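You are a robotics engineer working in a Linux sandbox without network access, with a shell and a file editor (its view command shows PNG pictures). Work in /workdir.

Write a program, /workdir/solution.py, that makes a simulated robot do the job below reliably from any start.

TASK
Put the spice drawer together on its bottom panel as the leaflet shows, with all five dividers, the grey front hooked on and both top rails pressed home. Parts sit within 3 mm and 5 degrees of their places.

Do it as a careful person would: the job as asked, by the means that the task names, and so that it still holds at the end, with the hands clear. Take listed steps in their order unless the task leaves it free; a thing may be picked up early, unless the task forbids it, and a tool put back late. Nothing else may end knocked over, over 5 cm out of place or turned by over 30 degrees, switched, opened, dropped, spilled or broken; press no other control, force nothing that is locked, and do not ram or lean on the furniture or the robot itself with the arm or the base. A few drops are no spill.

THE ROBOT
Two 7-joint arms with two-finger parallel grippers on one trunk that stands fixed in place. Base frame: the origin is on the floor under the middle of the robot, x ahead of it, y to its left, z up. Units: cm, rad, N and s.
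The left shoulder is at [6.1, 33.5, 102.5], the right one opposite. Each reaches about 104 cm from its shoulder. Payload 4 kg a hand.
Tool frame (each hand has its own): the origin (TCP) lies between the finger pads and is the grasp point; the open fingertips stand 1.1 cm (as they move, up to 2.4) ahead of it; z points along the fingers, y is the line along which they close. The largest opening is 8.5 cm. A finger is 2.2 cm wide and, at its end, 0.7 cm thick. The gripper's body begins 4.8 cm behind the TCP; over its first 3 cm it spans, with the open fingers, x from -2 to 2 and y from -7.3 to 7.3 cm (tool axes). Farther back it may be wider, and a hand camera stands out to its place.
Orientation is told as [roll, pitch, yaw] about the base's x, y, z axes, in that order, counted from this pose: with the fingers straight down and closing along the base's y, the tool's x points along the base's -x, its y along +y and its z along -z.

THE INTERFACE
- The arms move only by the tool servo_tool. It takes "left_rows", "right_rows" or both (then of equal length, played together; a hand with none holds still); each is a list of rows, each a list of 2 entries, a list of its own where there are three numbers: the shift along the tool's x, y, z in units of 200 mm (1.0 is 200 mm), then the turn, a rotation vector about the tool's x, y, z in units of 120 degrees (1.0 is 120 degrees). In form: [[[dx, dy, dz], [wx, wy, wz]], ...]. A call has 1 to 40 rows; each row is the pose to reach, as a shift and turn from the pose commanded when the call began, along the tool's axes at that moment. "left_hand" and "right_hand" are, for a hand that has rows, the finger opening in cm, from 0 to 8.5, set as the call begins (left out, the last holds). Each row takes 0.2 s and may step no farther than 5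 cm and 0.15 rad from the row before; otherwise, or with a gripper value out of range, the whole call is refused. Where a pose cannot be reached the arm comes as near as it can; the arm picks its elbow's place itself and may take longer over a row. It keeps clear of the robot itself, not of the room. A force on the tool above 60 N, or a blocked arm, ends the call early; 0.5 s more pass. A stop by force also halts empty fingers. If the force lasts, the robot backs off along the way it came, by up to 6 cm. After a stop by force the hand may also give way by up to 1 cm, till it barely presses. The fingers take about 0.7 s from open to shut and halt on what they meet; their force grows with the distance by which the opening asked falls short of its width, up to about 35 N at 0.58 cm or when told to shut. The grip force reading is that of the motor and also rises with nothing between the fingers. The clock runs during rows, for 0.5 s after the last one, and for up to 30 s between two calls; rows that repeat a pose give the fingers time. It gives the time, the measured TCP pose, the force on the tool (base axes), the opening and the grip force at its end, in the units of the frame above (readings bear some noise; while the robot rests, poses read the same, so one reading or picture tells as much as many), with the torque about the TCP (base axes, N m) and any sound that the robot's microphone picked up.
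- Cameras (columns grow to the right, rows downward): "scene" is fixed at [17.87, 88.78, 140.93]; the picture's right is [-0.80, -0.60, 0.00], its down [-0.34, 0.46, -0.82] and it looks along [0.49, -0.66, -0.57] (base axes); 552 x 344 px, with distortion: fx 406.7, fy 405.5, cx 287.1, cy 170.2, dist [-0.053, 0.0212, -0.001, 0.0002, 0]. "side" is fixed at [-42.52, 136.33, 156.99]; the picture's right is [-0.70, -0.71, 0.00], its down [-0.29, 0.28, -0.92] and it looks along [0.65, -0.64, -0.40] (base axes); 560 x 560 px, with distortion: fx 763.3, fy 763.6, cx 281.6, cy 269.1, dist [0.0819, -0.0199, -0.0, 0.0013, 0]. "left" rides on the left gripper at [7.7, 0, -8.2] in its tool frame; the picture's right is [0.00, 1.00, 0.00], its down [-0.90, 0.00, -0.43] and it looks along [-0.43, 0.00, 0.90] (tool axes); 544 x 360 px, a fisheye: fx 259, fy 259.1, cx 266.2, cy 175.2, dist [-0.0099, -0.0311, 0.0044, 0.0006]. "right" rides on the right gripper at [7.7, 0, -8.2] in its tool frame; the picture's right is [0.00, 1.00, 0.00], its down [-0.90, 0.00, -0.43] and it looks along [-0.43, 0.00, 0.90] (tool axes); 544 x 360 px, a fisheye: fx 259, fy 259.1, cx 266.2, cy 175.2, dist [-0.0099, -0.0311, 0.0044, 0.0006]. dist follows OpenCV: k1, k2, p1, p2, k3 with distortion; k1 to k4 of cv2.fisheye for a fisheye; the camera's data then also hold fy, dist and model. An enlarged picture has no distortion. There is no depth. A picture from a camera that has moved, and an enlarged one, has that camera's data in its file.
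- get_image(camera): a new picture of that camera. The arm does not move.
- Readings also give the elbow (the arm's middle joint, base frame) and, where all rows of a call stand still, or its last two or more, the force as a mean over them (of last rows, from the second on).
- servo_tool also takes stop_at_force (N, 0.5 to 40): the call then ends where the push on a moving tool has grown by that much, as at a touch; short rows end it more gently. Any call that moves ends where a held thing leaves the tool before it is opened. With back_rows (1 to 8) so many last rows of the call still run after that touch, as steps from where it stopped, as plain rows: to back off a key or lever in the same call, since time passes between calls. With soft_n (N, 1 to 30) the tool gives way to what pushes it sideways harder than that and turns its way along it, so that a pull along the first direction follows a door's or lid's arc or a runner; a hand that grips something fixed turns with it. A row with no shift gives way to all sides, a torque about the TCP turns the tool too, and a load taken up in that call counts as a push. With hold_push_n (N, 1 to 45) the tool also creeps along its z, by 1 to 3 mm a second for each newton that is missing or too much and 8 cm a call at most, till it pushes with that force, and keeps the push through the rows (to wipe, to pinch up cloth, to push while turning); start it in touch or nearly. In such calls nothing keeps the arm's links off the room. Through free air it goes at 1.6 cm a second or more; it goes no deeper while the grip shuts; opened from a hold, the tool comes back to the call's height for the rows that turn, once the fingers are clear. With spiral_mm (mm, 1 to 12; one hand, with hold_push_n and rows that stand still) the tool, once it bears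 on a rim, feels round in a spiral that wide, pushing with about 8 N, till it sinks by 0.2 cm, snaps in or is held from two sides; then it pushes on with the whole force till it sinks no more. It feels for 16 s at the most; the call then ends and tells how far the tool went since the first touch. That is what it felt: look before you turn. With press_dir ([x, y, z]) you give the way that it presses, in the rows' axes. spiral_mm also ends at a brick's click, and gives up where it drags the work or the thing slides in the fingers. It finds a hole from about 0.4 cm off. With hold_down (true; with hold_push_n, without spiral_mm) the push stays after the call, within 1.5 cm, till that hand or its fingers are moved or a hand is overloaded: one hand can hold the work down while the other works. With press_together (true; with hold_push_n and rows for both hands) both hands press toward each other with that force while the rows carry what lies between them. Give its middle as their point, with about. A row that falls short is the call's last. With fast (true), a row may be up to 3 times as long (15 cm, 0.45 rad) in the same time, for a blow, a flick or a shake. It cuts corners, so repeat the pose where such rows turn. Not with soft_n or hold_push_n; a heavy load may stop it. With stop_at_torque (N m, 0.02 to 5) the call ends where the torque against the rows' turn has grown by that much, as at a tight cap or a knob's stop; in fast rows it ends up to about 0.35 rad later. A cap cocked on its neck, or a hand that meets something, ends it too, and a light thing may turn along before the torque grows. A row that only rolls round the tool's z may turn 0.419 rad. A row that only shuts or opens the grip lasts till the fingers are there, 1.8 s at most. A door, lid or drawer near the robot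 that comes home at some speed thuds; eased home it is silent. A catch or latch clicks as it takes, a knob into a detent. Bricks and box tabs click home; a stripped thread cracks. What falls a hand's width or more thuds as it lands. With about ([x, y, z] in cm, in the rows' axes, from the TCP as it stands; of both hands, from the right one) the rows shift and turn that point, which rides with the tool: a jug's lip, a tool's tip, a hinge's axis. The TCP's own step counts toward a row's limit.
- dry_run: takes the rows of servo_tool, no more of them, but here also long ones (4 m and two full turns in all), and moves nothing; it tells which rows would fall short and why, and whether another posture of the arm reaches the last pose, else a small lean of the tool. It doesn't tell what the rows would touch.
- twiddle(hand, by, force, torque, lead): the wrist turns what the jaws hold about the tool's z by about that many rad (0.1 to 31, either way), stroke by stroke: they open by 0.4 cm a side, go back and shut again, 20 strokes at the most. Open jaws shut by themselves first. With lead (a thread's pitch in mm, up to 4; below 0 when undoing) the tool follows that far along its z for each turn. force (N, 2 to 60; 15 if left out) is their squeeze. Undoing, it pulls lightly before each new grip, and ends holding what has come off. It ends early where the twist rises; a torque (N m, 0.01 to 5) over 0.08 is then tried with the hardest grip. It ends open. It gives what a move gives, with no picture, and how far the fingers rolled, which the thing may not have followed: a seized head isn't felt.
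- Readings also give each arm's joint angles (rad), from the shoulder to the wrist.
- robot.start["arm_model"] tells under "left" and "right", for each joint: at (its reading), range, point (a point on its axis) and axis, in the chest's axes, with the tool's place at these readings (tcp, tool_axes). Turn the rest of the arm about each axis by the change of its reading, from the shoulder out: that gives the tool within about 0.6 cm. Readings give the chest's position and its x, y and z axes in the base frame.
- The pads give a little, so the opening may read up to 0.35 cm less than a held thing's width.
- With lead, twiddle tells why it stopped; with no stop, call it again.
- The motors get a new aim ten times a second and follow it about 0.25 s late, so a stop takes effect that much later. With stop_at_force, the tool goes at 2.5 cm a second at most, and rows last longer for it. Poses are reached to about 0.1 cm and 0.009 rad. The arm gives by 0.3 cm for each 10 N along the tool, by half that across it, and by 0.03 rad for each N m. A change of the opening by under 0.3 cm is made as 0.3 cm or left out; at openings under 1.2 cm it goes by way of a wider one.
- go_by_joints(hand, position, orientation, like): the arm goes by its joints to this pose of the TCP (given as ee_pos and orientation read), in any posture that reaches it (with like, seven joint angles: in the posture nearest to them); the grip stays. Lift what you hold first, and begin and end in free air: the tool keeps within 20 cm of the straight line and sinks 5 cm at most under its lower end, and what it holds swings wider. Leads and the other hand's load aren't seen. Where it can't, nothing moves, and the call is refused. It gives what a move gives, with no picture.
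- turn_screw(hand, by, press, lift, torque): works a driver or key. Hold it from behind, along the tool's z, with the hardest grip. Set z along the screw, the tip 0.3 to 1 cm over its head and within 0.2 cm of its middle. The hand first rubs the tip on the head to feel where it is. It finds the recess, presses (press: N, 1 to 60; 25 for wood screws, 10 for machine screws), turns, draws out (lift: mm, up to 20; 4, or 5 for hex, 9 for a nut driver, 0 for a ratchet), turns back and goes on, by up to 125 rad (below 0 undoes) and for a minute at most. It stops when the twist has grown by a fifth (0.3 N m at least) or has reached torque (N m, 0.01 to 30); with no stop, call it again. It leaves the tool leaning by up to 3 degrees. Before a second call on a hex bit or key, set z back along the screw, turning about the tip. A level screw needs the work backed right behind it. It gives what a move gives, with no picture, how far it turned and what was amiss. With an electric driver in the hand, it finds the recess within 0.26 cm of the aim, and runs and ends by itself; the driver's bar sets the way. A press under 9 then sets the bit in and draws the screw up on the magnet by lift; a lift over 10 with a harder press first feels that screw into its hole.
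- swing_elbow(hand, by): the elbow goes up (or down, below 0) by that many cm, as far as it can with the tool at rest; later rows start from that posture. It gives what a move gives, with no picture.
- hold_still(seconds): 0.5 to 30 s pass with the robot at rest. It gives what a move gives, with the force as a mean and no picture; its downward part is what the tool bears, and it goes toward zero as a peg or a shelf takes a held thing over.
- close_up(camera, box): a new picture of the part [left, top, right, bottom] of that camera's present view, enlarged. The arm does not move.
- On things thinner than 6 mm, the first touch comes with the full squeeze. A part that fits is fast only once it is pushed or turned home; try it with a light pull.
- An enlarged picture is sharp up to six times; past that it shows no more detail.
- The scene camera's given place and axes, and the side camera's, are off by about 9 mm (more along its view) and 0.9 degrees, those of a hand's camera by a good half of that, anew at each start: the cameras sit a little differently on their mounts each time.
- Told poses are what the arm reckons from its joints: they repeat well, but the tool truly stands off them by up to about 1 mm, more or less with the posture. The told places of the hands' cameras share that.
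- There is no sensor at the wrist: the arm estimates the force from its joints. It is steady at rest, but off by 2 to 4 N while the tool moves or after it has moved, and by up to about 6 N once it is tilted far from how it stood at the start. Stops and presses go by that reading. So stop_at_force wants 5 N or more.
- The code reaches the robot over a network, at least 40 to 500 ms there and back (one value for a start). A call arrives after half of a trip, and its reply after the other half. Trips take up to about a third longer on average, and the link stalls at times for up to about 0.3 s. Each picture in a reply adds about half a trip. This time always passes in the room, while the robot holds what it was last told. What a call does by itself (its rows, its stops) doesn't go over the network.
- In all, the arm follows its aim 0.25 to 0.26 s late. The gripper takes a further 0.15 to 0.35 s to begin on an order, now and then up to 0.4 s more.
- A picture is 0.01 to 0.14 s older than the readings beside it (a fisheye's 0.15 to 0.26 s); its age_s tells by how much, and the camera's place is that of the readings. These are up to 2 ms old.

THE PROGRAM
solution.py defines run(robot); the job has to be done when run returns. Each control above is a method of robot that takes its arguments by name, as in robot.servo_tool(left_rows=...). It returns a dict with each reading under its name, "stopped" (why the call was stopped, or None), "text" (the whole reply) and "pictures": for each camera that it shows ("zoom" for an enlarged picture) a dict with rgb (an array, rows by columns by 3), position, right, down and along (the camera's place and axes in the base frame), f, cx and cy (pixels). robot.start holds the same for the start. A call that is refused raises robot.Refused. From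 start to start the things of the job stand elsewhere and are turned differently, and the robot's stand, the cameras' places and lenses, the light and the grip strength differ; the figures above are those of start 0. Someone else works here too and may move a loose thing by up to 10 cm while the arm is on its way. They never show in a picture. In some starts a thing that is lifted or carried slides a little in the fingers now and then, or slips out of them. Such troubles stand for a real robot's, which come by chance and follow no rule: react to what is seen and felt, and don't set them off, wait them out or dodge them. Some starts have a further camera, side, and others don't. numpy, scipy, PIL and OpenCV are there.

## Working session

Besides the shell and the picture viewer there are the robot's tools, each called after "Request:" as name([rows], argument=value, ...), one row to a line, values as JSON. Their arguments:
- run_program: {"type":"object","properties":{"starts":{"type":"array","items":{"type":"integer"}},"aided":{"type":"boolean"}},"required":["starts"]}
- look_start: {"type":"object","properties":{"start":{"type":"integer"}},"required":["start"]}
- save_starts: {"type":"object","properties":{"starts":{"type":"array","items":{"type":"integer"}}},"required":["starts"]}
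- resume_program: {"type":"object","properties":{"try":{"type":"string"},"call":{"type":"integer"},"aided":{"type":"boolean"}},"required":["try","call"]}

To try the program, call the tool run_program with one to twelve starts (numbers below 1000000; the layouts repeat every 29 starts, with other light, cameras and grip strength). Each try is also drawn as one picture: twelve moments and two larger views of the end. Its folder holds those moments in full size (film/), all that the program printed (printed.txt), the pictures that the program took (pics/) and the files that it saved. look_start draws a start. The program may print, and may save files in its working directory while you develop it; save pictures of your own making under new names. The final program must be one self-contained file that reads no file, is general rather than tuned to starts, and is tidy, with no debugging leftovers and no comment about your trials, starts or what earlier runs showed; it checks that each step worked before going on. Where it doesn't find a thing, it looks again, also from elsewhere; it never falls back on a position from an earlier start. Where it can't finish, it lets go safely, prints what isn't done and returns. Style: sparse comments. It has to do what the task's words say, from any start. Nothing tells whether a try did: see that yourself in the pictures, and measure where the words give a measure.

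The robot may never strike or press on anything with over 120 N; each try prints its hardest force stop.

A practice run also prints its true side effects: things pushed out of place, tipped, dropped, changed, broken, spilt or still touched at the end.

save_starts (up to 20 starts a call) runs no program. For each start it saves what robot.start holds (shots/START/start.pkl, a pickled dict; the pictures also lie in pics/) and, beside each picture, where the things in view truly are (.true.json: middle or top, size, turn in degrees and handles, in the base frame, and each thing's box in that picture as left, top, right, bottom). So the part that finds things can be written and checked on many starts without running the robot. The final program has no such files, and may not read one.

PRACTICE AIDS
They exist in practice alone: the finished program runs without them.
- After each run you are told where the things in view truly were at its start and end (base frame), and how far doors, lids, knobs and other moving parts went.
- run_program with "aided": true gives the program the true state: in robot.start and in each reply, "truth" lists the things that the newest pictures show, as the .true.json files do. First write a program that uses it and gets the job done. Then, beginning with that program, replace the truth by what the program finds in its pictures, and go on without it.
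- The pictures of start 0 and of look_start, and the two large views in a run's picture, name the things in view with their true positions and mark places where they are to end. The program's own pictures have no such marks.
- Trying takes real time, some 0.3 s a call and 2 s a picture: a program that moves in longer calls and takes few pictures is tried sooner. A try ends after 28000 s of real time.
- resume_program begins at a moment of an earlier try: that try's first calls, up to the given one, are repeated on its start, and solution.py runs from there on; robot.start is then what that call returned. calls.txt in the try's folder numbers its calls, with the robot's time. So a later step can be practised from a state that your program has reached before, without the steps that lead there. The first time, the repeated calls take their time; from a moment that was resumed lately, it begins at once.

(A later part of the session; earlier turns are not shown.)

```bash
cd /workdir && cat src/a_geom.py src/b_parts.py
```

```text
"""Assembles the spice drawer. Units: cm, rad, N."""
import collections
import contextlib
import copy
import functools
import itertools
import math

import cv2
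import numpy as np
from scipy.spatial.transform import Rotation

HANDS = ("left", "right")
DOWN = np.diag([-1.0, 1.0, -1.0])


def pose(p=(0, 0, 0), rotvec=(0, 0, 0)):
    T = np.eye(4)
    T[:3, :3] = cv2.Rodrigues(np.array(rotvec, float))[0]
    T[:3, 3] = p
    return T


def frame(p, R):
    T = pose(p)
    T[:3, :3] = R
    return T


def flat(x, y, z, yaw=0.0):
    return pose((x, y, z), (0, 0, yaw))


def inv(T):
    return frame(-T[:3, :3].T @ T[:3, 3], T[:3, :3].T)


def twist(T):
    return np.r_[T[:3, 3], Rotation.from_matrix(T[:3, :3]).as_rotvec()]


def apply(T, P):
    return np.asarray(P, float) @ T[:3, :3].T + T[:3, 3]


def raised(T, dz):
    return pose((0, 0, dz)) @ T


def yaw_of(T):
    return math.atan2(T[1, 0], T[0, 0])


def unit(v):
    v = np.asarray(v, float)
    return v / np.maximum(np.linalg.norm(v, axis=-1, keepdims=True), 1e-9)


def span(x, y, z):
    return [[min(x), min(y), min(z)], [max(x), max(y), max(z)]]


class Shape:
    """A union of boxes, with points along its outer edges. Trim hides what lies behind it but gives no edges."""

    def __init__(self, boxes, trim=(), step=0.7):
        solid = np.array(boxes, float).reshape(-1, 2, 3)
        self.boxes = np.array(list(boxes) + list(trim), float)
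        self.lo, self.hi = self.boxes[:, 0].min(0), self.boxes[:, 1].max(0)
        rows = []
        for a in range(3):
            b, c = (a + 1) % 3, (a + 2) % 3
            cuts = np.unique(solid[:, :, a].round(4))
            for u, v in sorted({(p[i, b], p[j, c]) for p in solid for i in (0, 1) for j in (0, 1)}):
                probe = np.zeros((len(cuts) - 1, 4, 3))
                probe[..., a] = (cuts[1:] + cuts[:-1])[:, None] / 2
                probe[..., b] = u + np.array([-1, -1, 1, 1]) * 0.005
                probe[..., c] = v + np.array([-1, 1, -1, 1]) * 0.005
                filled = ((probe[..., None, :] > solid[:, 0]) & (probe[..., None, :] < solid[:, 1])).all(-1).any(-1)
                corner = np.where(filled.sum(1) == 1, filled.argmax(1), -1)
                for k, run in itertools.groupby(range(len(corner)), lambda i: corner[i]):
                    run = list(run)
                    start, length = cuts[run[0]], cuts[run[-1] + 1] - cuts[run[0]]
                    if k < 0 or length < 0.3:
                        continue
                    n = max(2 if length > 0.5 else 1, round(length / step))
                    for i in range(n):
                        row = np.zeros((4, 3))
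                        row[0, [a, b, c]] = start + 0.06 + (length - 0.12) * (i + 0.5) / n, u, v
                        row[1, a] = (length - 0.12) / n
                        row[2, b] = 1 if k < 2 else -1
                        row[3, c] = 1 if k % 2 == 0 else -1
                        rows.append(row)
        rows = np.array(rows).reshape(-1, 4, 3)
        self.points, self.along, self.normals = rows[:, 0], rows[:, 1], rows[:, 2:]

    def hits(self, origin, points):
        """Which of the sight lines from origin to the points pass through the shape."""
        with np.errstate(divide="ignore", invalid="ignore"):
            k = 1 / (points - origin + 1e-12)

        def through(boxes, k):
            t0, t1 = (boxes[:, 0] - origin) * k[:, None], (boxes[:, 1] - origin) * k[:, None]
            near, far = np.minimum(t0, t1).max(-1), np.maximum(t0, t1).min(-1)
            return ((near < far) & (far > 0) & (near < 1)).any(1)

        hit = through(np.array([[self.lo, self.hi]]), k)
        hit[hit] = through(self.boxes, k[hit])
        return hit

    def distance(self, points):
        gap = np.maximum(self.boxes[:, 0] - points[:, None], points[:, None] - self.boxes[:, 1])
        return (np.linalg.norm(np.maximum(gap, 0), axis=-1) + np.minimum(gap.max(-1), 0)).min(1)


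# Each part's axes: x along it, z up, origin in the middle of its underside. Grooves and hooks face +y.
SIGNS = (-1, 1)
PANEL_TOP, WALL = 1.2, 5.6
SIDE_Y, END_X, FRONT_X = 11.35, 10.9, 13.45
DARK_Y, LIGHT_X = (-3.6, 3.6), (-5.4, 0.0, 5.4)
PEG_X, HOOK_X = 8.125, 7.2
GROOVE = 0.4


def around(centre, half):
    return centre - half, centre + half


def between(length, cuts):
    ends = [-length / 2] + [c + s * w / 2 for c, w in sorted(cuts) for s in SIGNS] + [length / 2]
    return list(zip(ends[::2], ends[1::2]))


def grooved(length, thick, grooves):
    t = thick / 2
    return [span(around(0, length / 2), (-t, t - GROOVE), (0, WALL))] + [
        span(x, (t - GROOVE, t), (0, WALL)) for x in between(length, grooves)]


def slotted(length, slots, whole, cut):
    return [span(around(0, length / 2), (-0.3, 0.3), whole)] + [
        span(x, (-0.3, 0.3), cut) for x in between(length, [(c, 0.7) for c in slots])]


SHAPES = {
    "panel": Shape([span((-12.5, 12.5), (-12, 12), (0, PANEL_TOP))] + [
        span(around(a * PEG_X, 1.09), around(b * SIDE_Y, 0.28), (PANEL_TOP, 2.36)) for a in SIGNS for b in SIGNS]),
    "side": Shape(grooved(24.96, 1.3, [(x, 0.7) for x in LIGHT_X] + [(s * END_X, 1.3) for s in SIGNS]),
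                  [span(around(s * PEG_X, 0.3), (-0.3, 0.3), (WALL, 6.4)) for s in SIGNS]),
    "end": Shape(grooved(22.1, 1.2, [(y, 0.7) for y in DARK_Y])),
    "dark": Shape(slotted(21.3, LIGHT_X, (0, 2.45), (2.45, 5))),
    "light": Shape(slotted(22.1, DARK_Y, (2.55, 5), (0, 2.55))),
    "rail": Shape([span((-12.48, 12.48), (-0.64, 0.64), (0, 1.27))]),
    "front": Shape([span((-12.83, 12.83), (-0.89, 0.89), (0, 8.77))] + [
        box for s in SIGNS for box in (span(around(s * HOOK_X, 0.9), (0.89, 3.44), (6.55, 6.8)),
                                       span(around(s * HOOK_X, 0.9), (3.19, 3.44), (5.2, 6.55)))],
                   [span((-5.2, 5.2), (-3.1, -2.2), (3.9, 4.9))]),
}
HEIGHT = {"panel": PANEL_TOP, "side": WALL, "end": WALL, "dark": 5.0, "light": 5.0, "rail": 1.27, "front": 8.77}
THICK = {"panel": 24.0, "side": 1.3, "end": 1.2, "dark": 0.6, "light": 0.6, "rail": 1.3, "front": 1.8}


def fingertip(opening):
    return 2.38 - 1.28 * (opening / 8.5) ** 2.2


def gripper_shape(opening, whole=False):
    w, tip = opening / 2, fingertip(opening)
    boxes = [span((-3.9, 3.9), (-4.4, 4.4), (-15, -6.6))]
    for s in SIGNS:
        boxes += [span((-1.2, 1.2), (s * w, s * (w + 0.9)), (tip - 2, tip)),
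                  span((-1.2, 1.2), (s * w, s * (w + 1.5)), (tip - 4.2, tip - 2)),
                  span((-2, 2), (s * w, s * max(w + 3.1, 4.8)), (-8, tip - 4.2))]
    if whole:
        boxes += [span((3.9, 10.5), (-3, 3), (-13, -7)), span((-4.7, 4.7), (-4.7, 4.7), (-36, -15))]
    return Shape([], boxes)
```

```bash
cd /workdir && cat src/g_job.py | head -420
```

```text
# Kinds that stand together, and where to look first for them, counted sideways from the panel.
GROUPS = {("dark", "light"): -25, ("side", "end"): 28, ("front",): 48, ("rail",): -38}
# Shifts tried after a part has landed on a rim: away from the end that was caught, and across the part at that end.
NUDGES = [(0, 0), (0.05, 0), (0, 0.1), (0, -0.1), (0.12, 0), (-0.1, 0), (0, 0.17), (0, -0.17), (0.2, 0), (-0.2, 0)]
TIPS = [(-11, 0, 0), (11, 0, 0)]
# The point of the tool about which a held part turns when one of its ends is caught.
PADS = np.array([0, 0, 2.0])


def floor_of(kind):
    return BENCH + RACK_FLOOR * (kind in RACKED)


def on_bench(T):
    return flat(*T[:2, 3], BENCH, yaw_of(T))


def group_of(kind):
    return next(kinds for kinds in GROUPS if kind in kinds)


class Job:
    def __init__(self, robot):
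        readings = dict(robot.start)
        self.arms = [Arm(robot, hand, readings) for hand in HANDS]
        self.arms[0].other, self.arms[1].other = self.arms[::-1]
        self.base = Node(flat(65, 20, BENCH))
        self.panel = Body(SHAPES["panel"], [self.base], "panel")
        self.loose, self.placed, self.racks = [], [], []
        self.centre = self.base.T[:2, 3]
        self.random = np.random.default_rng(0)

    @property
    def drawer(self):
        return [self.panel] + self.placed

    @property
    def scene(self):
        return self.drawer + self.loose

    def left_to_fit(self, kind):
        return COUNT[kind] - sum(b.kind == kind for b in self.placed)

    def unfound(self, kind):
        return self.left_to_fit(kind) - sum(b.kind == kind for b in self.loose)

    def free_seats(self, kind):
        return [seat for seat in SEATS[kind] if self.left_to_fit(kind) and all(b.seat is not seat for b in self.placed)]

    def fly(self, arm, *poses, grip=None):
        """Goes to the poses by way of a level at which the hand and its load clear all parts."""
        level = BENCH + 15
        if arm.load:
            level = max(level, BENCH + 10.5 - arm.hold[:3, 3] @ poses[0][2, :3])
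        up, over = (arm.drawn_in(raised(T, max(level - T[2, 3], 0)), 72) for T in (arm.aim, poses[0]))
        arm.travel([up], [over, *poses], grip)

    def park(self, arm):
        """Takes the hand out of the way, and untwists the arm."""
        T = hand_pose((49, 46 * np.sign(arm.kin.shoulder[1]), BENCH + 31), 0, 0)
        if np.linalg.norm(arm.T[:3, 3] - T[:3, 3]) > 3:
            self.fly(arm, T)
            if np.abs(arm.q - arm.kin.posture(T)).max() > 1.7:
                arm.jump(T)

    # Finding things

    def spots(self, first):
        """Points of the bench to look at: the given one, then others by their distance from it."""
        x, y = self.centre
        grid = [(x + dx, y + dy) for dx in (-8, 8, 22) for dy in range(-52, 70, 15) if y + dy > BENCH_END + 3]
        return [tuple(first)] + sorted(grid, key=lambda p: np.hypot(1.5 * (p[0] - first[0]), p[1] - first[1]))

    def view_from(self, arm, T, sigma=(0,) * 6):
        """A view from T, or from as near to it as the arm comes."""
        with contextlib.suppress(Trouble):
            self.fly(arm, arm.drawn_in(T), grip=8.5)
        return arm.look(sigma=sigma)

    def view_of(self, spot, arm=None):
        T = hand_pose((min(spot[0] - 8, self.centre[0] + 16), max(spot[1], BENCH_END + 7), BENCH + 26), 0, 0.5)
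        if arm is None:
            left, right = self.arms
            near_enough = left.kin.stretch(T) < max(EASY_STRETCH + 4, right.kin.stretch(T))
            arm = left if near_enough or not right.calibrated else right
        self.park(arm.other)
        return self.view_from(arm, T)

    def find_drawer(self):
        arm, before = self.arms[0], self.base.T
        for spot in self.spots(before[:2, 3])[:12]:
            view = self.view_of(spot, arm)
            if self.placed:
                kind = "rail" if self.left_to_fit("rail") < 2 else "side"
                found = standing([view], kind, BENCH + SEATS[kind][0][2, 3], [], 5)
                found = [b.T @ inv(seat) for _, b in found[:4] for seat in SEATS[kind]] + [before]
            else:
                found = [b.T for _, b in standing([view], "panel", BENCH, [], 3)[:1]]
            fits = []
            for T, turn in itertools.product(found, (0, math.pi)):
                self.base.T = T @ flat(0, 0, 0, turn)
                if not self.placed or abs(yaw_of(inv(before) @ self.base.T)) < QUARTER:
                    fits.append((self.locate([view]), self.base.T))
            score, self.base.T = max(fits + [(0.78, before)], key=lambda f: f[0])
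            if score > 0.78:
                return
        raise Trouble("the bottom panel was not found")

    def locate(self, views):
        """Fits the drawer to the views. Returns how well it fits."""
        scene = self.scene + [arm.load for arm in self.arms if arm.load]
        if self.arms[0].calibrated:
            self.base.T = on_bench(self.base.T)
        self.base.loosen((0.5, 0.5, 0.05, 0.001, 0.001, 0.03))
        fit(views, self.drawer, scene, widths=(0.4, 0.2, 0.1, 0.05, 0.035))
        self.base.T = flat(*self.base.T[:3, 3], yaw_of(self.base.T))
        return support(views, self.drawer, scene)

    def calibrate(self, arm):
        """Finds how the hand's camera sits on its mount, from views of the drawer from several sides."""
        for _ in range(3):
            self.park(arm.other)
            views, before = [], self.base.T
            way = math.atan2(*(before[:3, 3] - arm.kin.shoulder)[1::-1])
            for heading, tilt, back in ((0, 0.45, 3), (1.2, 0.6, 5), (-1.2, 0.6, 5), (0, 0.8, 10)):
                T = flat(*before[:3, 3], way + heading) @ hand_pose((-back, 0, 15 + 5 * bool(self.placed)), 0, tilt)
                if arm.kin.stretch(T) > EASY_STRETCH + 6:
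                    T = flat(*before[:3, 3], way + heading / 3) @ hand_pose((-back, 0, 22), 0, tilt + 0.25)
                views.append(self.view_from(arm, T, (0.02, 0.02, 0.02, 0.0005, 0.0005, 0.0005)))
            self.base.T = on_bench(before)
            self.base.loosen((0.1, 0.1, 0, 0, 0, 0.01) if arm.other.calibrated else (1, 1, 0, 0, 0, 0.03))
            fit(views, self.drawer, self.scene, widths=(0.8, 0.4, 0.2, 0.1, 0.05, 0.035))
            if min(support([view], self.drawer, self.scene) for view in views) > 0.77:
                arm.mount.loosen((0,) * 6)
                arm.calibrated = True
                return
            arm.mount.T, self.base.T = arm.told_mount, before
            self.find_drawer()
        raise Trouble(f"the {arm.hand} camera could not be calibrated")

    def search(self, kinds, first=None):
        """Looks over the bench until all loose parts of these kinds are known."""
        spots = self.spots(self.centre + (2, GROUPS[kinds]) if first is None else first)
        seen = []
        while any(self.unfound(kind) for kind in kinds):
            if not spots or len(seen) > 24:
                raise Trouble(f"a {' or '.join(k for k in kinds if self.unfound(k))} was not found")
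            seen.append(spots.pop(0))
            view = self.view_of(seen[-1])
            found = [f for kind in kinds if self.unfound(kind)
                     for f in standing([view], kind, floor_of(kind), self.scene, COUNT[kind] + 3)]
            doubtful = []
            for score, body in sorted(found, key=lambda f: -f[0]):
                if not self.unfound(body.kind) or score < 0.6 or any(overlap(body, b) for b in self.scene):
                    continue
                if body.T[1, 3] < BENCH_END or body.T[0, 3] > self.centre[0] + 35:
                    continue
                off_centre = min(np.linalg.norm(body.T[:2, 3] - spot) for spot in seen) > 5
                if score > (0.9 if off_centre else 0.84):
                    self.loose.append(body)
                    if body.kind in RACKED:
                        self.racks.append(Body(RACK, [Node(raised(body.T, -RACK_FLOOR))]))
                elif off_centre:
                    doubtful.append(body)
            spots[:0] = [tuple(b.T[:2, 3]) for b in doubtful if self.unfound(b.kind)][:1]

    def confirm(self, part, view):
        """Refines a loose part's place from close by. Returns whether it faces the way that it seemed to."""
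        node, level = part.chain[0], flat(*part.T[:2, 3], floor_of(part.kind), yaw_of(part.T))
        # A part that has fallen back into its rack may rest with one end on top of it.
        for pitches in [(0,), (-0.09, 0.09)][:1 + (part.kind in RACKED)]:
            fits = []
            for turn, pitch in itertools.product((0, math.pi) if part.kind in ("side", "end") else (0,), pitches):
                node.T = level @ pose((0, 0, 8 * abs(pitch)), (0, pitch, 0)) @ flat(0, 0, 0, turn)
                node.loosen((0.5, 0.5, 0.1, 0.08, 0.01, 0.03) if pitch else (0.5, 0.5, 0, 0, 0, 0.03))
                fit([view], [part], self.scene, widths=(0.3, 0.15, 0.07, 0.035))
                fits.append((support([view], [part], self.scene), turn, node.T))
            score, turn, node.T = max(fits, key=lambda f: f[0])
            if score > 0.78 + 0.07 * any(pitches):
                return not turn
        raise Trouble(f"the {part.kind} is not where it was")

    def measure_hold(self, arm, views):
        """Finds how the held part lies in the fingers. Its own hand sees it edge-on, and so can't see it pitch."""
        part, node = arm.load, arm.load.chain[1]
        part.chain[0] = views[0].chain[0]
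        alone, pivot, start, fits = len(views) == 1, apply(inv(node.T), PADS), node.T, []
        for pitch, drop in itertools.product((0,) if alone else (0, -0.05, 0.05, -0.12, 0.12), (0, 0.5, 1, 1.5, -0.5)):
            node.T = start @ pose(pivot - (0, 0, drop), (0, pitch, 0)) @ pose(-pivot)
            node.loosen((0.03, 0.05, 0.3, 0.001, 0.002, 0.004) if alone else (0.2, 0.05, 0.3, 0.001, 0.03, 0.004))
            fit(views, [part], self.scene, widths=(0.3, 0.15, 0.07, 0.035))
            fits.append((support(views, [part], self.scene) + 0.04 * (not fits), node.T))
            if fits[-1][0] > 0.95:
                break
        score, T = max(fits, key=lambda f: f[0])
        node.T = T if score > 0.75 else start
        return score > 0.75

    def glance(self, arm):
        return self.measure_hold(arm, [arm.look()])

    def sight(self, arm, zoom=False):
        """Measures the held part and the drawer with both hands' cameras."""
        part, views, before = arm.load, [arm.look()], self.base.T
        part.chain[0] = views[0].chain[0]
        corners = itertools.product(*zip(part.shape.lo - (3, 2, 4), part.shape.hi + (3, 2, 1)))
        views.append(arm.other.look(apply(part.T, list(corners)), (0.2, 0.2, 0.2, 0.003, 0.003, 0.003)))
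        if zoom:
            s, x = np.sign(inv(arm.hold)[0, 0]), part.shape.hi[0]
            end = itertools.product((s * (x - 5), s * (x + 1.5)), (-2, 2), (-1, HEIGHT[part.kind]))
            views.append(arm.look(apply(part.T, list(end))))
            views[2].chain[0] = part.chain[0]
        if self.locate(views) < 0.72:
            self.base.T = before
            raise Trouble("the drawer is not where it was")
        views[1].chain[0].loosen((0,) * 6)
        return self.measure_hold(arm, views)

    def check_hold(self, arm, measured):
        moved = twist(pose(-PADS) @ arm.hold @ inv(arm.load.first_hold) @ pose(PADS))
        if not measured or np.linalg.norm(moved[:3]) > 0.6 or np.linalg.norm(moved[3:]) > 0.15:
            raise Slipped(f"the {arm.load.kind} slid in the fingers")

    # Moving things

    def make_room(self):
        """Slides the panel with the fingertips to where the arms reach all round it."""
        arm, seats = self.arms[0], {kind: self.free_seats(kind) for kind in SEATS}
        obstacles = self.racks + [b for b in self.loose if b.kind not in RACKED]
        goal = working_place(self.arms, self.base.T, self.loose, seats, obstacles)[:2, 3]
        for near_enough in (0.5, 1.2, 1.2):
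            shift = np.r_[goal - self.base.T[:2, 3], 0]
            if np.linalg.norm(shift) < near_enough:
                return
            self.park(arm.other)
            top = PANEL_TOP + HEIGHT["dark"] * (self.left_to_fit("dark") < 2) + fingertip(6.5)
            presses = [self.base.T @ hand_pose((0, 0, top), heading, 0) for heading in (0, math.pi)]
            T = arm.drawn_in(max(presses, key=lambda T: T[:2, 0] @ (T[:2, 3] - arm.kin.shoulder[:2])), 70)
            self.fly(arm, raised(T, 1), grip=6.5)
            arm.move(raised(T, -0.8), pace=0.3, stop_at_force=6)
            arm.move(*[arm.aim] * 5, pose(shift + 0.5 * unit(shift)) @ arm.aim, pace=0.5, hold_push_n=20)
            arm.move(raised(arm.aim, 1), pace=0.3)
            arm.go(frame(arm.T[:3, 3] + (0, 0, 2), T[:3, :3]))
            self.base.T = pose(shift) @ self.base.T
            self.find_drawer()

    def plan(self, kind):
        for last_try in (False, True):
            goals = [self.base.T @ seat for seat in self.free_seats(kind)]
            if kind == "front" and not last_try:
                goals = [goal for goal in goals if room(SHAPES[kind], goal, self.racks) > 0.4]
            plan = share_out(self.arms, [b for b in self.loose if b.kind == kind], goals)
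            if plan:
                return plan[0]
            self.make_room()
        raise Trouble(f"no arm can bring the {kind} to its place")

    def take(self, arm, part, G):
        """Grips a loose part, measures how it lies in the fingers and lifts it off."""
        kind, node = part.kind, part.chain[0]
        neighbours = [b for b in self.scene + self.racks * (kind not in RACKED) if b is not part]
        arm.go(raised(part.T @ G, 3.5), grip=THICK[kind] + 2 * np.clip(finger_room(part, G, neighbours) - 1.05, 0.2, 0.9))
        if arm.move(part.T @ G, stop_at_force=8, pace=0.5):
            raise Trouble(f"the fingers met something on their way to the {kind}")
        arm.grip(0)
        view = arm.look()
        node.loosen((0.2, 0.2, 0.03, 0.005, 0.003, 0.02))
        fit([view], [part], self.scene)
        if abs(arm.opening - THICK[kind]) > 0.2 or support([view], [part], self.scene) < 0.75:
            raise Trouble(f"the fingers did not close on the {kind}")
        self.loose.remove(part)
        arm.load, part.home, part.first_hold = part, node.T, inv(view.chain[0].T) @ node.T
        part.chain = [view.chain[0], Node(part.first_hold)]
        arm.go(raised(arm.aim, 2.5), pace=0.8)
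        self.check_hold(arm, self.glance(arm))

    def release(self, arm, kind):
        arm.load = None
        arm.play([arm.T] * 2)
        arm.grip(THICK[kind] + 1.4)
        arm.move(raised(arm.aim, 3.5), pace=2)

    def put_back(self, arm):
        part = arm.load
        if np.linalg.norm((arm.T @ arm.hold - part.home)[:2, 3]) > 1:
            arm.go(raised(arm.aim, 1.5), pace=0.5)
            self.park(arm.other)
            self.fly(arm, arm.drawn_in(raised(part.home, 3) @ inv(arm.hold), 72))
            self.glance(arm)
        arm.go(raised(part.home, 2) @ inv(arm.hold), pace=1)
        self.settle(arm, raised(part.home, 2))
        self.sink(arm, part.home, self.glance)

    # Fitting parts

    def target(self, kind, seat):
        """The seat, shifted with the walls that guide the part."""
        walls = [b for b in self.placed if b.kind == GUIDE[kind]]
        if not walls:
            return self.base.T @ seat
        tips = []
        for tip in apply(seat, TIPS):
            wall = min(walls, key=lambda b: abs(apply(inv(b.seat), tip)[1]))
            tips.append(apply(wall.chain[1].T @ inv(wall.seat), tip))
        way = tips[1] - tips[0]
        return self.base.T @ flat(*np.mean(tips, 0)[:2], seat[2, 3], math.atan2(way[1], way[0]))

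    def settle(self, arm, goal):
        """Brings the held part to the goal. The joints stick a little, so each try comes in afresh."""
        aim = goal @ inv(arm.hold)
        for k in range(10):
            miss = twist(inv(goal) @ arm.T @ arm.hold)
            if abs(miss[5]) < 0.0015 + 0.0002 * k and np.abs(miss[3:5]).max() < 0.006:
                break
            arm.play([raised(aim, 0.8) @ pose((0, 0, 0), self.random.normal(0, 0.02, 3)), aim, aim])
        for k in range(12):
            miss = twist(inv(goal) @ arm.T @ arm.hold)
            if np.abs(miss[:2]).max() < 0.02 + 0.002 * k and abs(miss[2]) < 0.08:
                break
            aim = frame((goal - arm.T @ arm.hold + arm.T)[:3, 3], arm.aim[:3, :3])
            away = np.r_[self.random.normal(0, 0.3, 2), self.random.uniform(0.5, 1)]
            arm.play([pose(away) @ aim, aim, aim])

    def heights(self, arm, goal):
        """How far the two ends of the held part are above the goal."""
        return apply(inv(goal) @ arm.T @ arm.hold, TIPS)[:, 2]

    def enter(self, arm, seat):
        """Lowers the held part a little way into its grooves or onto its pegs, circling to find them."""
        kind, caught = arm.load.kind, 0
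        entry = ENTRY[kind]
        # The front comes down with its foot swung out, clear of the panel's edge.
        lean = pose((0, 0, 5.2)) @ pose(rotvec=(-0.025 * (kind == "front"), 0, 0)) @ pose((0, 0, -5.2))
        depth = min(0.65, entry - 0.3)
        for along, across in NUDGES:
            arm.go(raised(self.target(kind, seat), entry + 0.3) @ lean @ inv(arm.hold), pace=1.5)
            self.check_hold(arm, self.sight(arm, zoom=True))
            nudge = flat(along * (-caught or 1), across / (1 + abs(caught)), 0, across * caught / 22)
            self.settle(arm, raised(self.target(kind, seat), entry + 0.3) @ nudge @ lean)
            top = arm.aim
            circling = [(min(0.12, 0.015 * (31 - k)), 1.1 * k, 0.2 + (depth + 0.1) * k / 31) for k in range(32)]
            rows = [pose((r * math.cos(a), r * math.sin(a), -drop)) @ top for r, a, drop in circling]
            arm.play(rows + rows[-1:])
            self.sight(arm)
            heights = self.heights(arm, self.base.T @ seat)
            if heights.max() < entry - depth / 2:
                return
            caught = np.sign(heights[1] - heights[0]) * (np.ptp(heights) > 0.15)
            arm.go(raised(top, 0.3))
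        raise Trouble(f"the {kind} does not go in")

    def sink(self, arm, goal, measure):
        """Lowers the held part to the goal, working it past what it catches on. Returns whether it sits."""
        line = arm.aim
        for k, (along, across) in enumerate(NUDGES):
            if k:
                arm.go(raised(arm.T, 0.4))
            aim = frame(np.r_[line[:2, 3] + goal[:2, :2] @ (along, across), arm.aim[2, 3]], line[:3, :3])
            arm.move(aim, raised(aim, -self.heights(arm, goal).mean() - 0.2), pace=0.25, stop_at_force=7)
            if self.heights(arm, goal).max() > 0.2:
                measure(arm)
            if self.heights(arm, goal).max() < 0.2 + 0.01 * k:
                return True
        return False

    def push(self, arm, force):
        arm.play([arm.aim] * 10, hold_push_n=force, press_dir=(-arm.aim[2, :3]).tolist())

    def press_home(self, arm, rail, snaps):
        """Presses a rail with the shut fingertips until it snaps."""
        lean = arm.aim[:3, :3]
        corners = apply(frame((0, 0, 0), lean), [(x, 0, fingertip(0)) for x in (-1.1, 1.1)])
        tip = corners[corners[:, 2].argmin()]
        for x in (0, -PEG_X / 2, PEG_X / 2, -PEG_X, PEG_X, 0):
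            T = frame(apply(rail.T, (x, 0, HEIGHT["rail"])) - tip, lean)
            if arm.snaps > snaps or arm.kin.stretch(raised(T, 2)) > MAX_STRETCH:
                continue
            arm.go(raised(T, 2))
            arm.grip(0)
            arm.move(raised(T, -0.5), pace=0.3, stop_at_force=6)
            for force in (25, 45):
                if arm.snaps == snaps:
                    self.push(arm, force)
            arm.go(raised(T, 2))
        if arm.snaps == snaps:
            print("A rail was pressed hard all along, but gave no snap.")

    def fit_part(self, arm, seat):
        kind, snaps = arm.load.kind, arm.snaps
        over = raised(self.target(kind, seat), max(ENTRY[kind] + 2, 7.6 * (kind == "front")))
        over = over @ pose((0, -0.7 * (kind == "front"), 0)) @ inv(arm.hold)
        midway = pose((min(self.base.T[0, 3] - over[0, 3], 0), 0, 0)) @ over
        self.fly(arm, raised(midway, BENCH + 10.5 - (over @ arm.hold)[2, 3]), arm.drawn_in(raised(over, 3), 72),
                 arm.drawn_in(over, 72))
        for W in itertools.islice(watch_poses(arm, arm.q, arm.load.shape, arm.T @ arm.hold), 4):
            with contextlib.suppress(Trouble):
                self.fly(arm.other, W, grip=8.5)
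                break
        self.check_hold(arm, self.sight(arm))
        if kind == "front":
            arm.go(raised(self.target(kind, seat), ENTRY[kind] + 0.5) @ pose((0, -0.6, 0)) @ inv(arm.hold), pace=1.5)
        self.enter(arm, seat)
        if not self.sink(arm, self.base.T @ seat, self.sight):
            raise Trouble(f"the {kind} sticks above its seat")
        for force in {"rail": (12, 20, 28), "front": ()}.get(kind, (8,)):
            if arm.snaps == snaps:
                self.push(arm, force)
        self.release(arm, kind)

    def check(self, arm, part, seat, snapped):
        """Looks at a part that was let go over its seat. It counts as fitted if it sits there, else as loose."""
        kind = part.kind
        part.seat = min(self.free_seats(kind), key=lambda s: np.linalg.norm(s[:2, 3] - seat[:2, 3]))
        node = Node(inv(self.base.T) @ self.target(kind, part.seat))
        part.chain, probe, others = [self.base, node], Node(part.home), self.scene
        ghost, fits = Body(part.shape, [probe]), [(0.6, part.T if snapped else part.home)]
        self.placed.append(part)
        for rise in (6, 7):
```

```bash
cd /workdir && sed -n 420,530p src/g_job.py; cat src/d_arms.py
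```

```text
        for rise in (6, 7):
            arm.move(arm.drawn_in(raised(arm.aim, rise), 71))
            views = [arm.look()]
            self.locate(views)
            for height in [0] if snapped else np.arange(0, ENTRY[kind] + 0.4, 0.4):
                probe.T = raised(part.T, height)
                probe.loosen((0.15, 0.15, 0.15, 0.02, 0.01, 0.01))
                fit(views, [ghost], others)
                score = support(views, [ghost], others)
                fits.append((score - 0.18 * (height > 0), probe.T))
                if score > 0.9:
                    break
            T = max(fits, key=lambda f: f[0])[1]
            miss = twist(inv(self.base.T @ part.seat) @ T)
            if snapped or np.abs(miss[:3]).max() < 0.3:
                node.T = part.seat @ flat(miss[0], miss[1], 0, miss[5])
                node.prior, node.sigma = part.seat, np.array((0.05, 0.05, 0, 0.02 * (kind == "front"), 0, 0.003))
                return True
        self.placed.remove(part)
        part.chain = [Node(T)]
        self.loose.append(part)
        return False

    def recover(self, arm, part, seat):
        """Frees the hand after a try that went wrong. Returns whether the part was lost over its seat."""
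        if arm.load:
            with contextlib.suppress(Slipped):
                self.put_back(arm)
        tool = arm.T
        self.release(arm, part.kind)
        if part in self.loose:
            return False
        if np.linalg.norm((tool @ part.chain[1].T - self.base.T @ seat)[:2, 3]) < 1.5:
            return True
        part.chain = [Node(part.home)]
        self.loose.append(part)
        return False

    def fit_next(self, kind):
        """One try at fitting a part of this kind."""
        kinds = group_of(kind)
        self.search(kinds)
        move = self.plan(kind)
        arm, part, seat = move.arm, move.part, inv(self.base.T) @ move.goal
        self.park(arm.other)
        snaps, grasp = arm.snaps, part.T @ move.grasp
        try:
            self.fly(arm, arm.drawn_in(raised(grasp, 9), 71), grip=THICK[kind] + 1.8)
            if not self.confirm(part, arm.look()):
                return
            self.take(arm, part, move.grasp)
            self.fit_part(arm, seat)
        except Trouble as trouble:
            print(f"Trying again: {trouble}.")
            untaken = part in self.loose
            if not self.recover(arm, part, seat):
                if not isinstance(trouble, Slipped):
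                    arm.bad_grasps.append(grasp)
                if untaken:
                    self.loose = [b for b in self.loose if b.kind not in kinds]
                    self.search(kinds, grasp[:2, 3])
                elif not isinstance(trouble, Slipped):
                    self.find_drawer()
                return
        if self.check(arm, part, seat, arm.snaps > snaps) and kind == "rail":
            self.press_home(arm, part, snaps)
        self.park(arm.other)

    def assemble(self):
        self.find_drawer()
        self.calibrate(self.arms[0])
        self.centre = self.base.T[:2, 3]
        for kinds in list(GROUPS)[:3]:
            self.search(kinds)
        self.make_room()
        self.calibrate(self.arms[1])
        for kind in SEATS:
            for _ in range(COUNT[kind] + 8):
                if self.left_to_fit(kind):
                    self.fit_next(kind)
            if self.left_to_fit(kind):
                raise Trouble(f"the {kind} could not be fitted")
        self.find_drawer()

    def withdraw(self):
        """Sets down what a hand still holds, and takes both hands away."""
        for arm in self.arms:
            with contextlib.suppress(Trouble):
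                if arm.load:
                    arm.move(raised(arm.aim, -20), pace=0.5, stop_at_force=6)
                    self.release(arm, arm.load.kind)
            with contextlib.suppress(Trouble):
                self.park(arm)


def run(robot):
    job = Job(robot)
    try:
        job.assemble()
        print("The drawer is assembled.")
    except Trouble as trouble:
        todo = ", ".join(f"{job.left_to_fit(kind)} {kind}" for kind in SEATS if job.left_to_fit(kind))
        print(f"Not done: {trouble}. Still to fit: {todo or 'nothing'}.")
    job.withdraw()


# Limits for the distance from shoulder to wrist.
MAX_STRETCH, EASY_STRETCH, MIN_STRETCH = 72.3, 69.0, 33.0


class Trouble(Exception):
    pass


class Slipped(Trouble):
    """The held part has slid in the fingers, or out of them."""


class Kinematics:
    def __init__(self, model, chest):
        self.rest, self.limits = np.array(model["at"]), np.array(model["range"])
        self.points, self.axes = apply(chest, model["point"]), unit(model["axis"]) @ chest[:3, :3].T
        self.tool = chest @ frame(model["tcp"], Rotation.from_matrix(np.array(model["tool_axes"]).T).as_matrix())
        self.skew = np.array([np.cross(np.eye(3), a) for a in self.axes])
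        self.skew2 = self.skew @ self.skew
        self.shoulder = np.r_[self.points[0, :2], self.points[1, 2]]
        self.wrist = apply(inv(self.tool), self.points[5])

    def forward(self, q):
        """The tool's pose, and each joint's point and axis."""
        d = (q - self.rest)[:, None, None]
        turns = np.eye(3) + np.sin(d) * self.skew + (1 - np.cos(d)) * self.skew2
        R, t, points, axes = np.eye(3), np.zeros(3), np.empty((7, 3)), np.empty((7, 3))
        for i in range(7):
            points[i], axes[i] = R @ self.points[i] + t, R @ self.axes[i]
            R = R @ turns[i]
            t = points[i] - R @ self.points[i]
        return frame(t, R) @ self.tool, points, axes

    def skeleton(self, q):
        """Points along the arm, from the shoulder to the hand's camera."""
        tool, points, _ = self.forward(q)
        joints = [self.shoulder, points[3], points[5], tool[:3, 3], apply(tool, (8, 0, -9))]
        return np.concatenate([np.linspace(a, b, 6) for a, b in zip(joints, joints[1:])])

    def stretch(self, T):
        return np.linalg.norm(apply(T, self.wrist) - self.shoulder)

    def solve(self, T, q, settle=0, margin=0.15):
        """Joint angles for T near q, or None. The first settle steps also bring the elbow up."""
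        for k in range(settle + 25):
            now, points, axes = self.forward(q)
            error = np.r_[(T[:3, 3] - now[:3, 3]) / 30, cv2.Rodrigues(T[:3, :3] @ now[:3, :3].T)[0].ravel()]
            if k >= settle and np.linalg.norm(error) < 1e-3:
                return q
            J = np.r_[np.cross(axes, now[:3, 3] - points).T / 30, axes.T]
            back = J.T @ np.linalg.inv(J @ J.T + 1e-3 * np.eye(6))
            step = back @ error
            if k < settle:
                step[2] -= 0.7 * q[2]
                step -= back @ (J @ step - error)
            q = np.clip(q + step * min(1, 0.5 / (np.abs(step).max() + 1e-9)),
                        self.limits[:, 0] + margin, self.limits[:, 1] - margin)
        return None

    def posture(self, T):
        """Elbow-up joint angles for T, or None."""
        if not MIN_STRETCH - 3 < self.stretch(T) < MAX_STRETCH:
            return None
        way = apply(T, self.wrist) - self.shoulder
        q = np.array([math.atan2(way[1], way[0]) * np.sign(self.axes[0, 2]), 0.7, 0, 1.3, 0, 0.9, 0])
        spin = inv(self.forward(q)[0]) @ T
        turn = math.atan2(spin[1, 0] - spin[0, 1], spin[0, 0] + spin[1, 1]) * (self.axes[6] @ self.tool[:3, 2])
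        for wrist in (turn, turn - math.copysign(2 * math.pi, turn)):
            q[6] = np.clip(wrist, -2.8, 2.8)
            found = self.solve(T, q, settle=10)
            if found is not None:
                return found
        return None


def blend(A, B, t):
    d = twist(inv(A) @ B)
    return A @ pose(t * d[:3], t * d[3:])


def densify(start, poses, pace, turn=0.13):
    rows = []
    for T in poses:
        d = twist(inv(start) @ T)
        n = max(1, math.ceil(max(np.linalg.norm(d[:3]) / pace, np.linalg.norm(d[3:]) / turn)))
        rows += [blend(start, T, k / n) for k in range(1, n + 1)]
        start = T
    return rows


class Arm:
    def __init__(self, robot, hand, readings):
        self.robot, self.hand, self.readings = robot, hand, readings
        start = robot.start
        chest = frame(start["chest position"], np.array(start["chest axes"]).T)
        self.kin = Kinematics(start["arm_model"][hand], chest)
        self.lens = View(start["pictures"][hand], [])
        self.told_mount = inv(frame(self.T[:3, 3], self.kin.tool[:3, :3])) @ camera_pose(start["pictures"][hand])
        self.mount = Node(self.told_mount, (0.5, 0.5, 0.5, 0.01, 0.01, 0.01))
        self.aim = self.T
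        self.other, self.calibrated, self.load, self.snaps, self.bad_grasps = None, False, None, 0, []

    def read(self, name):
        return np.array(self.readings[f"{self.hand}_{name}"], float)

    @property
    def T(self):
        return frame(self.read("ee_pos"), Rotation.from_euler("xyz", self.read("orientation")).as_matrix() @ DOWN)

    @property
    def q(self):
        return self.read("joint angles")

    @property
    def hold(self):
        """The held part's pose in the tool's axes."""
        return self.load.chain[1].T

    @property
    def opening(self):
        return float(self.read("grip_width"))

    def note(self, reply):
        self.readings.update(reply)
        self.snaps += any(line.startswith("heard") and "snap" in line for line in reply["text"].splitlines())
        if self.load and self.opening < THICK[self.load.kind] - 0.35:
            part, self.load, self.aim = self.load, None, self.T
            raise Slipped(f"the {part.kind} slipped out of the {self.hand} hand")
        return reply

    def play(self, rows, grip=None, **options):
        """Plays poses as servo rows. Returns why the arm stopped or fell short, or None."""
        while rows:
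            steps = [twist(inv(self.aim) @ T) for T in rows[:40]]
            n = next((i for i, d in enumerate(steps) if np.linalg.norm(d[3:]) > 2.8), len(steps))
            call = {self.hand + "_rows": [[list(d[:3] / 20), list(d[3:] * 1.5 / math.pi)] for d in steps[:n]]}
            if grip is not None:
                call[self.hand + "_hand"], grip = float(grip), None
            reply = self.note(self.robot.servo_tool(**call, **options))
            self.aim, rows = rows[n - 1], rows[n:]
            short = [line for line in reply["text"].splitlines() if line.startswith(self.hand + " hand")]
            if reply["stopped"] or short or "hold_push_n" in options:
                self.aim = self.T
            if reply["stopped"] or short:
                return reply["stopped"] or short[0]
        return None

    def move(self, *poses, grip=None, pace=4.0, **options):
        return self.play(densify(self.aim, poses, pace), grip, **options)

    def go(self, *poses, grip=None, pace=4.0):
        """Moves through free air, and makes sure that the tool got there."""
        for _ in range(3):
            why = self.move(*poses, grip=grip, pace=pace)
            miss = twist(inv(self.T) @ poses[-1])
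            shift, turn = np.linalg.norm(miss[:3]), np.linalg.norm(miss[3:])
            if shift < 0.12 and turn < 0.012:
                self.aim = blend(self.aim, self.T, 0.15)
                return
            if why and (shift > 2 or turn > 0.1) and (len(poses) > 1 or "left the tool" not in why):
                break
            self.aim, poses = self.T, poses[-1:]
        if shift > 0.3 or turn > 0.03:
            raise Trouble(f"the {self.hand} arm did not arrive ({why})")

    def grip(self, opening):
        self.play([self.aim] * 5, opening)

    def jump(self, T):
        """Goes to T by the joints, into the usual posture. Returns whether the robot took that."""
        q, angles = self.kin.posture(T), Rotation.from_matrix(T[:3, :3] @ DOWN).as_euler("xyz")
        try:
            self.note(self.robot.go_by_joints(hand=self.hand, position=T[:3, 3].tolist(), orientation=angles.tolist(),
                                              **({} if q is None else {"like": q.tolist()})))
        except self.robot.Refused:
            return False
        self.aim = self.T
        return True

    def drawn_in(self, T, limit=EASY_STRETCH):
        """T, shifted level toward the shoulder or away from it until the arm reaches it with ease."""
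        way = apply(T, self.kin.wrist) - self.kin.shoulder
        near, far = (math.sqrt(max(stretch**2 - way[2] ** 2, 400)) for stretch in (MIN_STRETCH, limit))
        return pose(np.r_[np.clip(np.linalg.norm(way[:2]), near, far) * unit(way[:2]) - way[:2], 0]) @ T

    def follows(self, rows):
        """The postures along the rows, if the arm can follow them from where it stands."""
        q, postures = self.q, []
        for T in rows:
            q = self.kin.solve(T, q, settle=1, margin=0.08)
            if q is None:
                return None
            postures.append(q)
        return postures

    def swing(self, A, B, long_way, lead):
        """Poses from A to B. The tool turns about the vertical one way or the other, ahead of its shift by lead."""
        spin = B[:3, :3] @ A[:3, :3].T
        yaw = math.atan2(spin[1, 0] - spin[0, 1], spin[0, 0] + spin[1, 1])
        yaw -= math.copysign(2 * math.pi, yaw) * long_way
        unturned = frame(B[:3, 3], flat(0, 0, 0, -yaw)[:3, :3] @ B[:3, :3])
        poses = []
        for t in np.linspace(0, 1, 3 + int(abs(yaw) / 0.4 + np.linalg.norm(B[:3, 3] - A[:3, 3]) / 12))[1:]:
            T = blend(A, unturned, t - lead * t * (1 - t))
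            turn = flat(0, 0, 0, yaw * (t + lead * t * (1 - t)))
            poses.append(self.drawn_in(frame(T[:3, 3], turn[:3, :3] @ T[:3, :3])))
        return poses

    def travel(self, before, after, grip=None):
        """Goes through the poses before, across in free air, and through the poses after."""
        A = before[-1] if before else self.aim
        goal, routes = self.kin.posture(after[-1]), []
        for long_way, lead in itertools.product((False, True), (0, 1, -1)):
            poses = list(before) + self.swing(A, after[0], long_way, lead) + list(after)
            postures = self.follows(densify(self.aim, poses, 8, 0.3))
            if postures and (goal is None or np.abs(postures[-1] - goal).max() < 1.5):
                return self.go(*poses, grip=grip)
            routes += [poses] * bool(postures)
        if not (routes and self.load):
            rise = 12 if self.load else 5
            self.go(*before, self.drawn_in(raised(A, rise)), grip=grip)
            if self.jump(self.drawn_in(raised(after[0], rise))):
                return self.go(*after)
        if not routes:
            raise Trouble(f"the {self.hand} arm finds no way there")
        self.go(*routes[0], grip=grip)

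    def look(self, points=None, sigma=(0,) * 6):
        """A view from the hand's camera: the whole picture, or an enlargement of the part that holds the points."""
        if points is None:
            picture = self.robot.get_image(camera=self.hand)["pictures"][self.hand]
        else:
            uv = self.lens.pixels(apply(inv(self.T @ self.mount.T), points))
            low = np.clip(uv.min(0) - 6, 0, self.lens.size - 50)
            high = np.clip(uv.max(0) + 6, low + 50, self.lens.size)
            picture = self.robot.close_up(camera=self.hand, box=[int(v) for v in (*low, *high)])["pictures"]["zoom"]
        tool = Node(camera_pose(picture) @ inv(self.told_mount), sigma)
        return View(picture, [tool, self.mount], [
            Body(gripper_shape(self.opening), [tool]),
            Body(gripper_shape(self.other.opening, whole=True), [Node(self.other.T)])])
```

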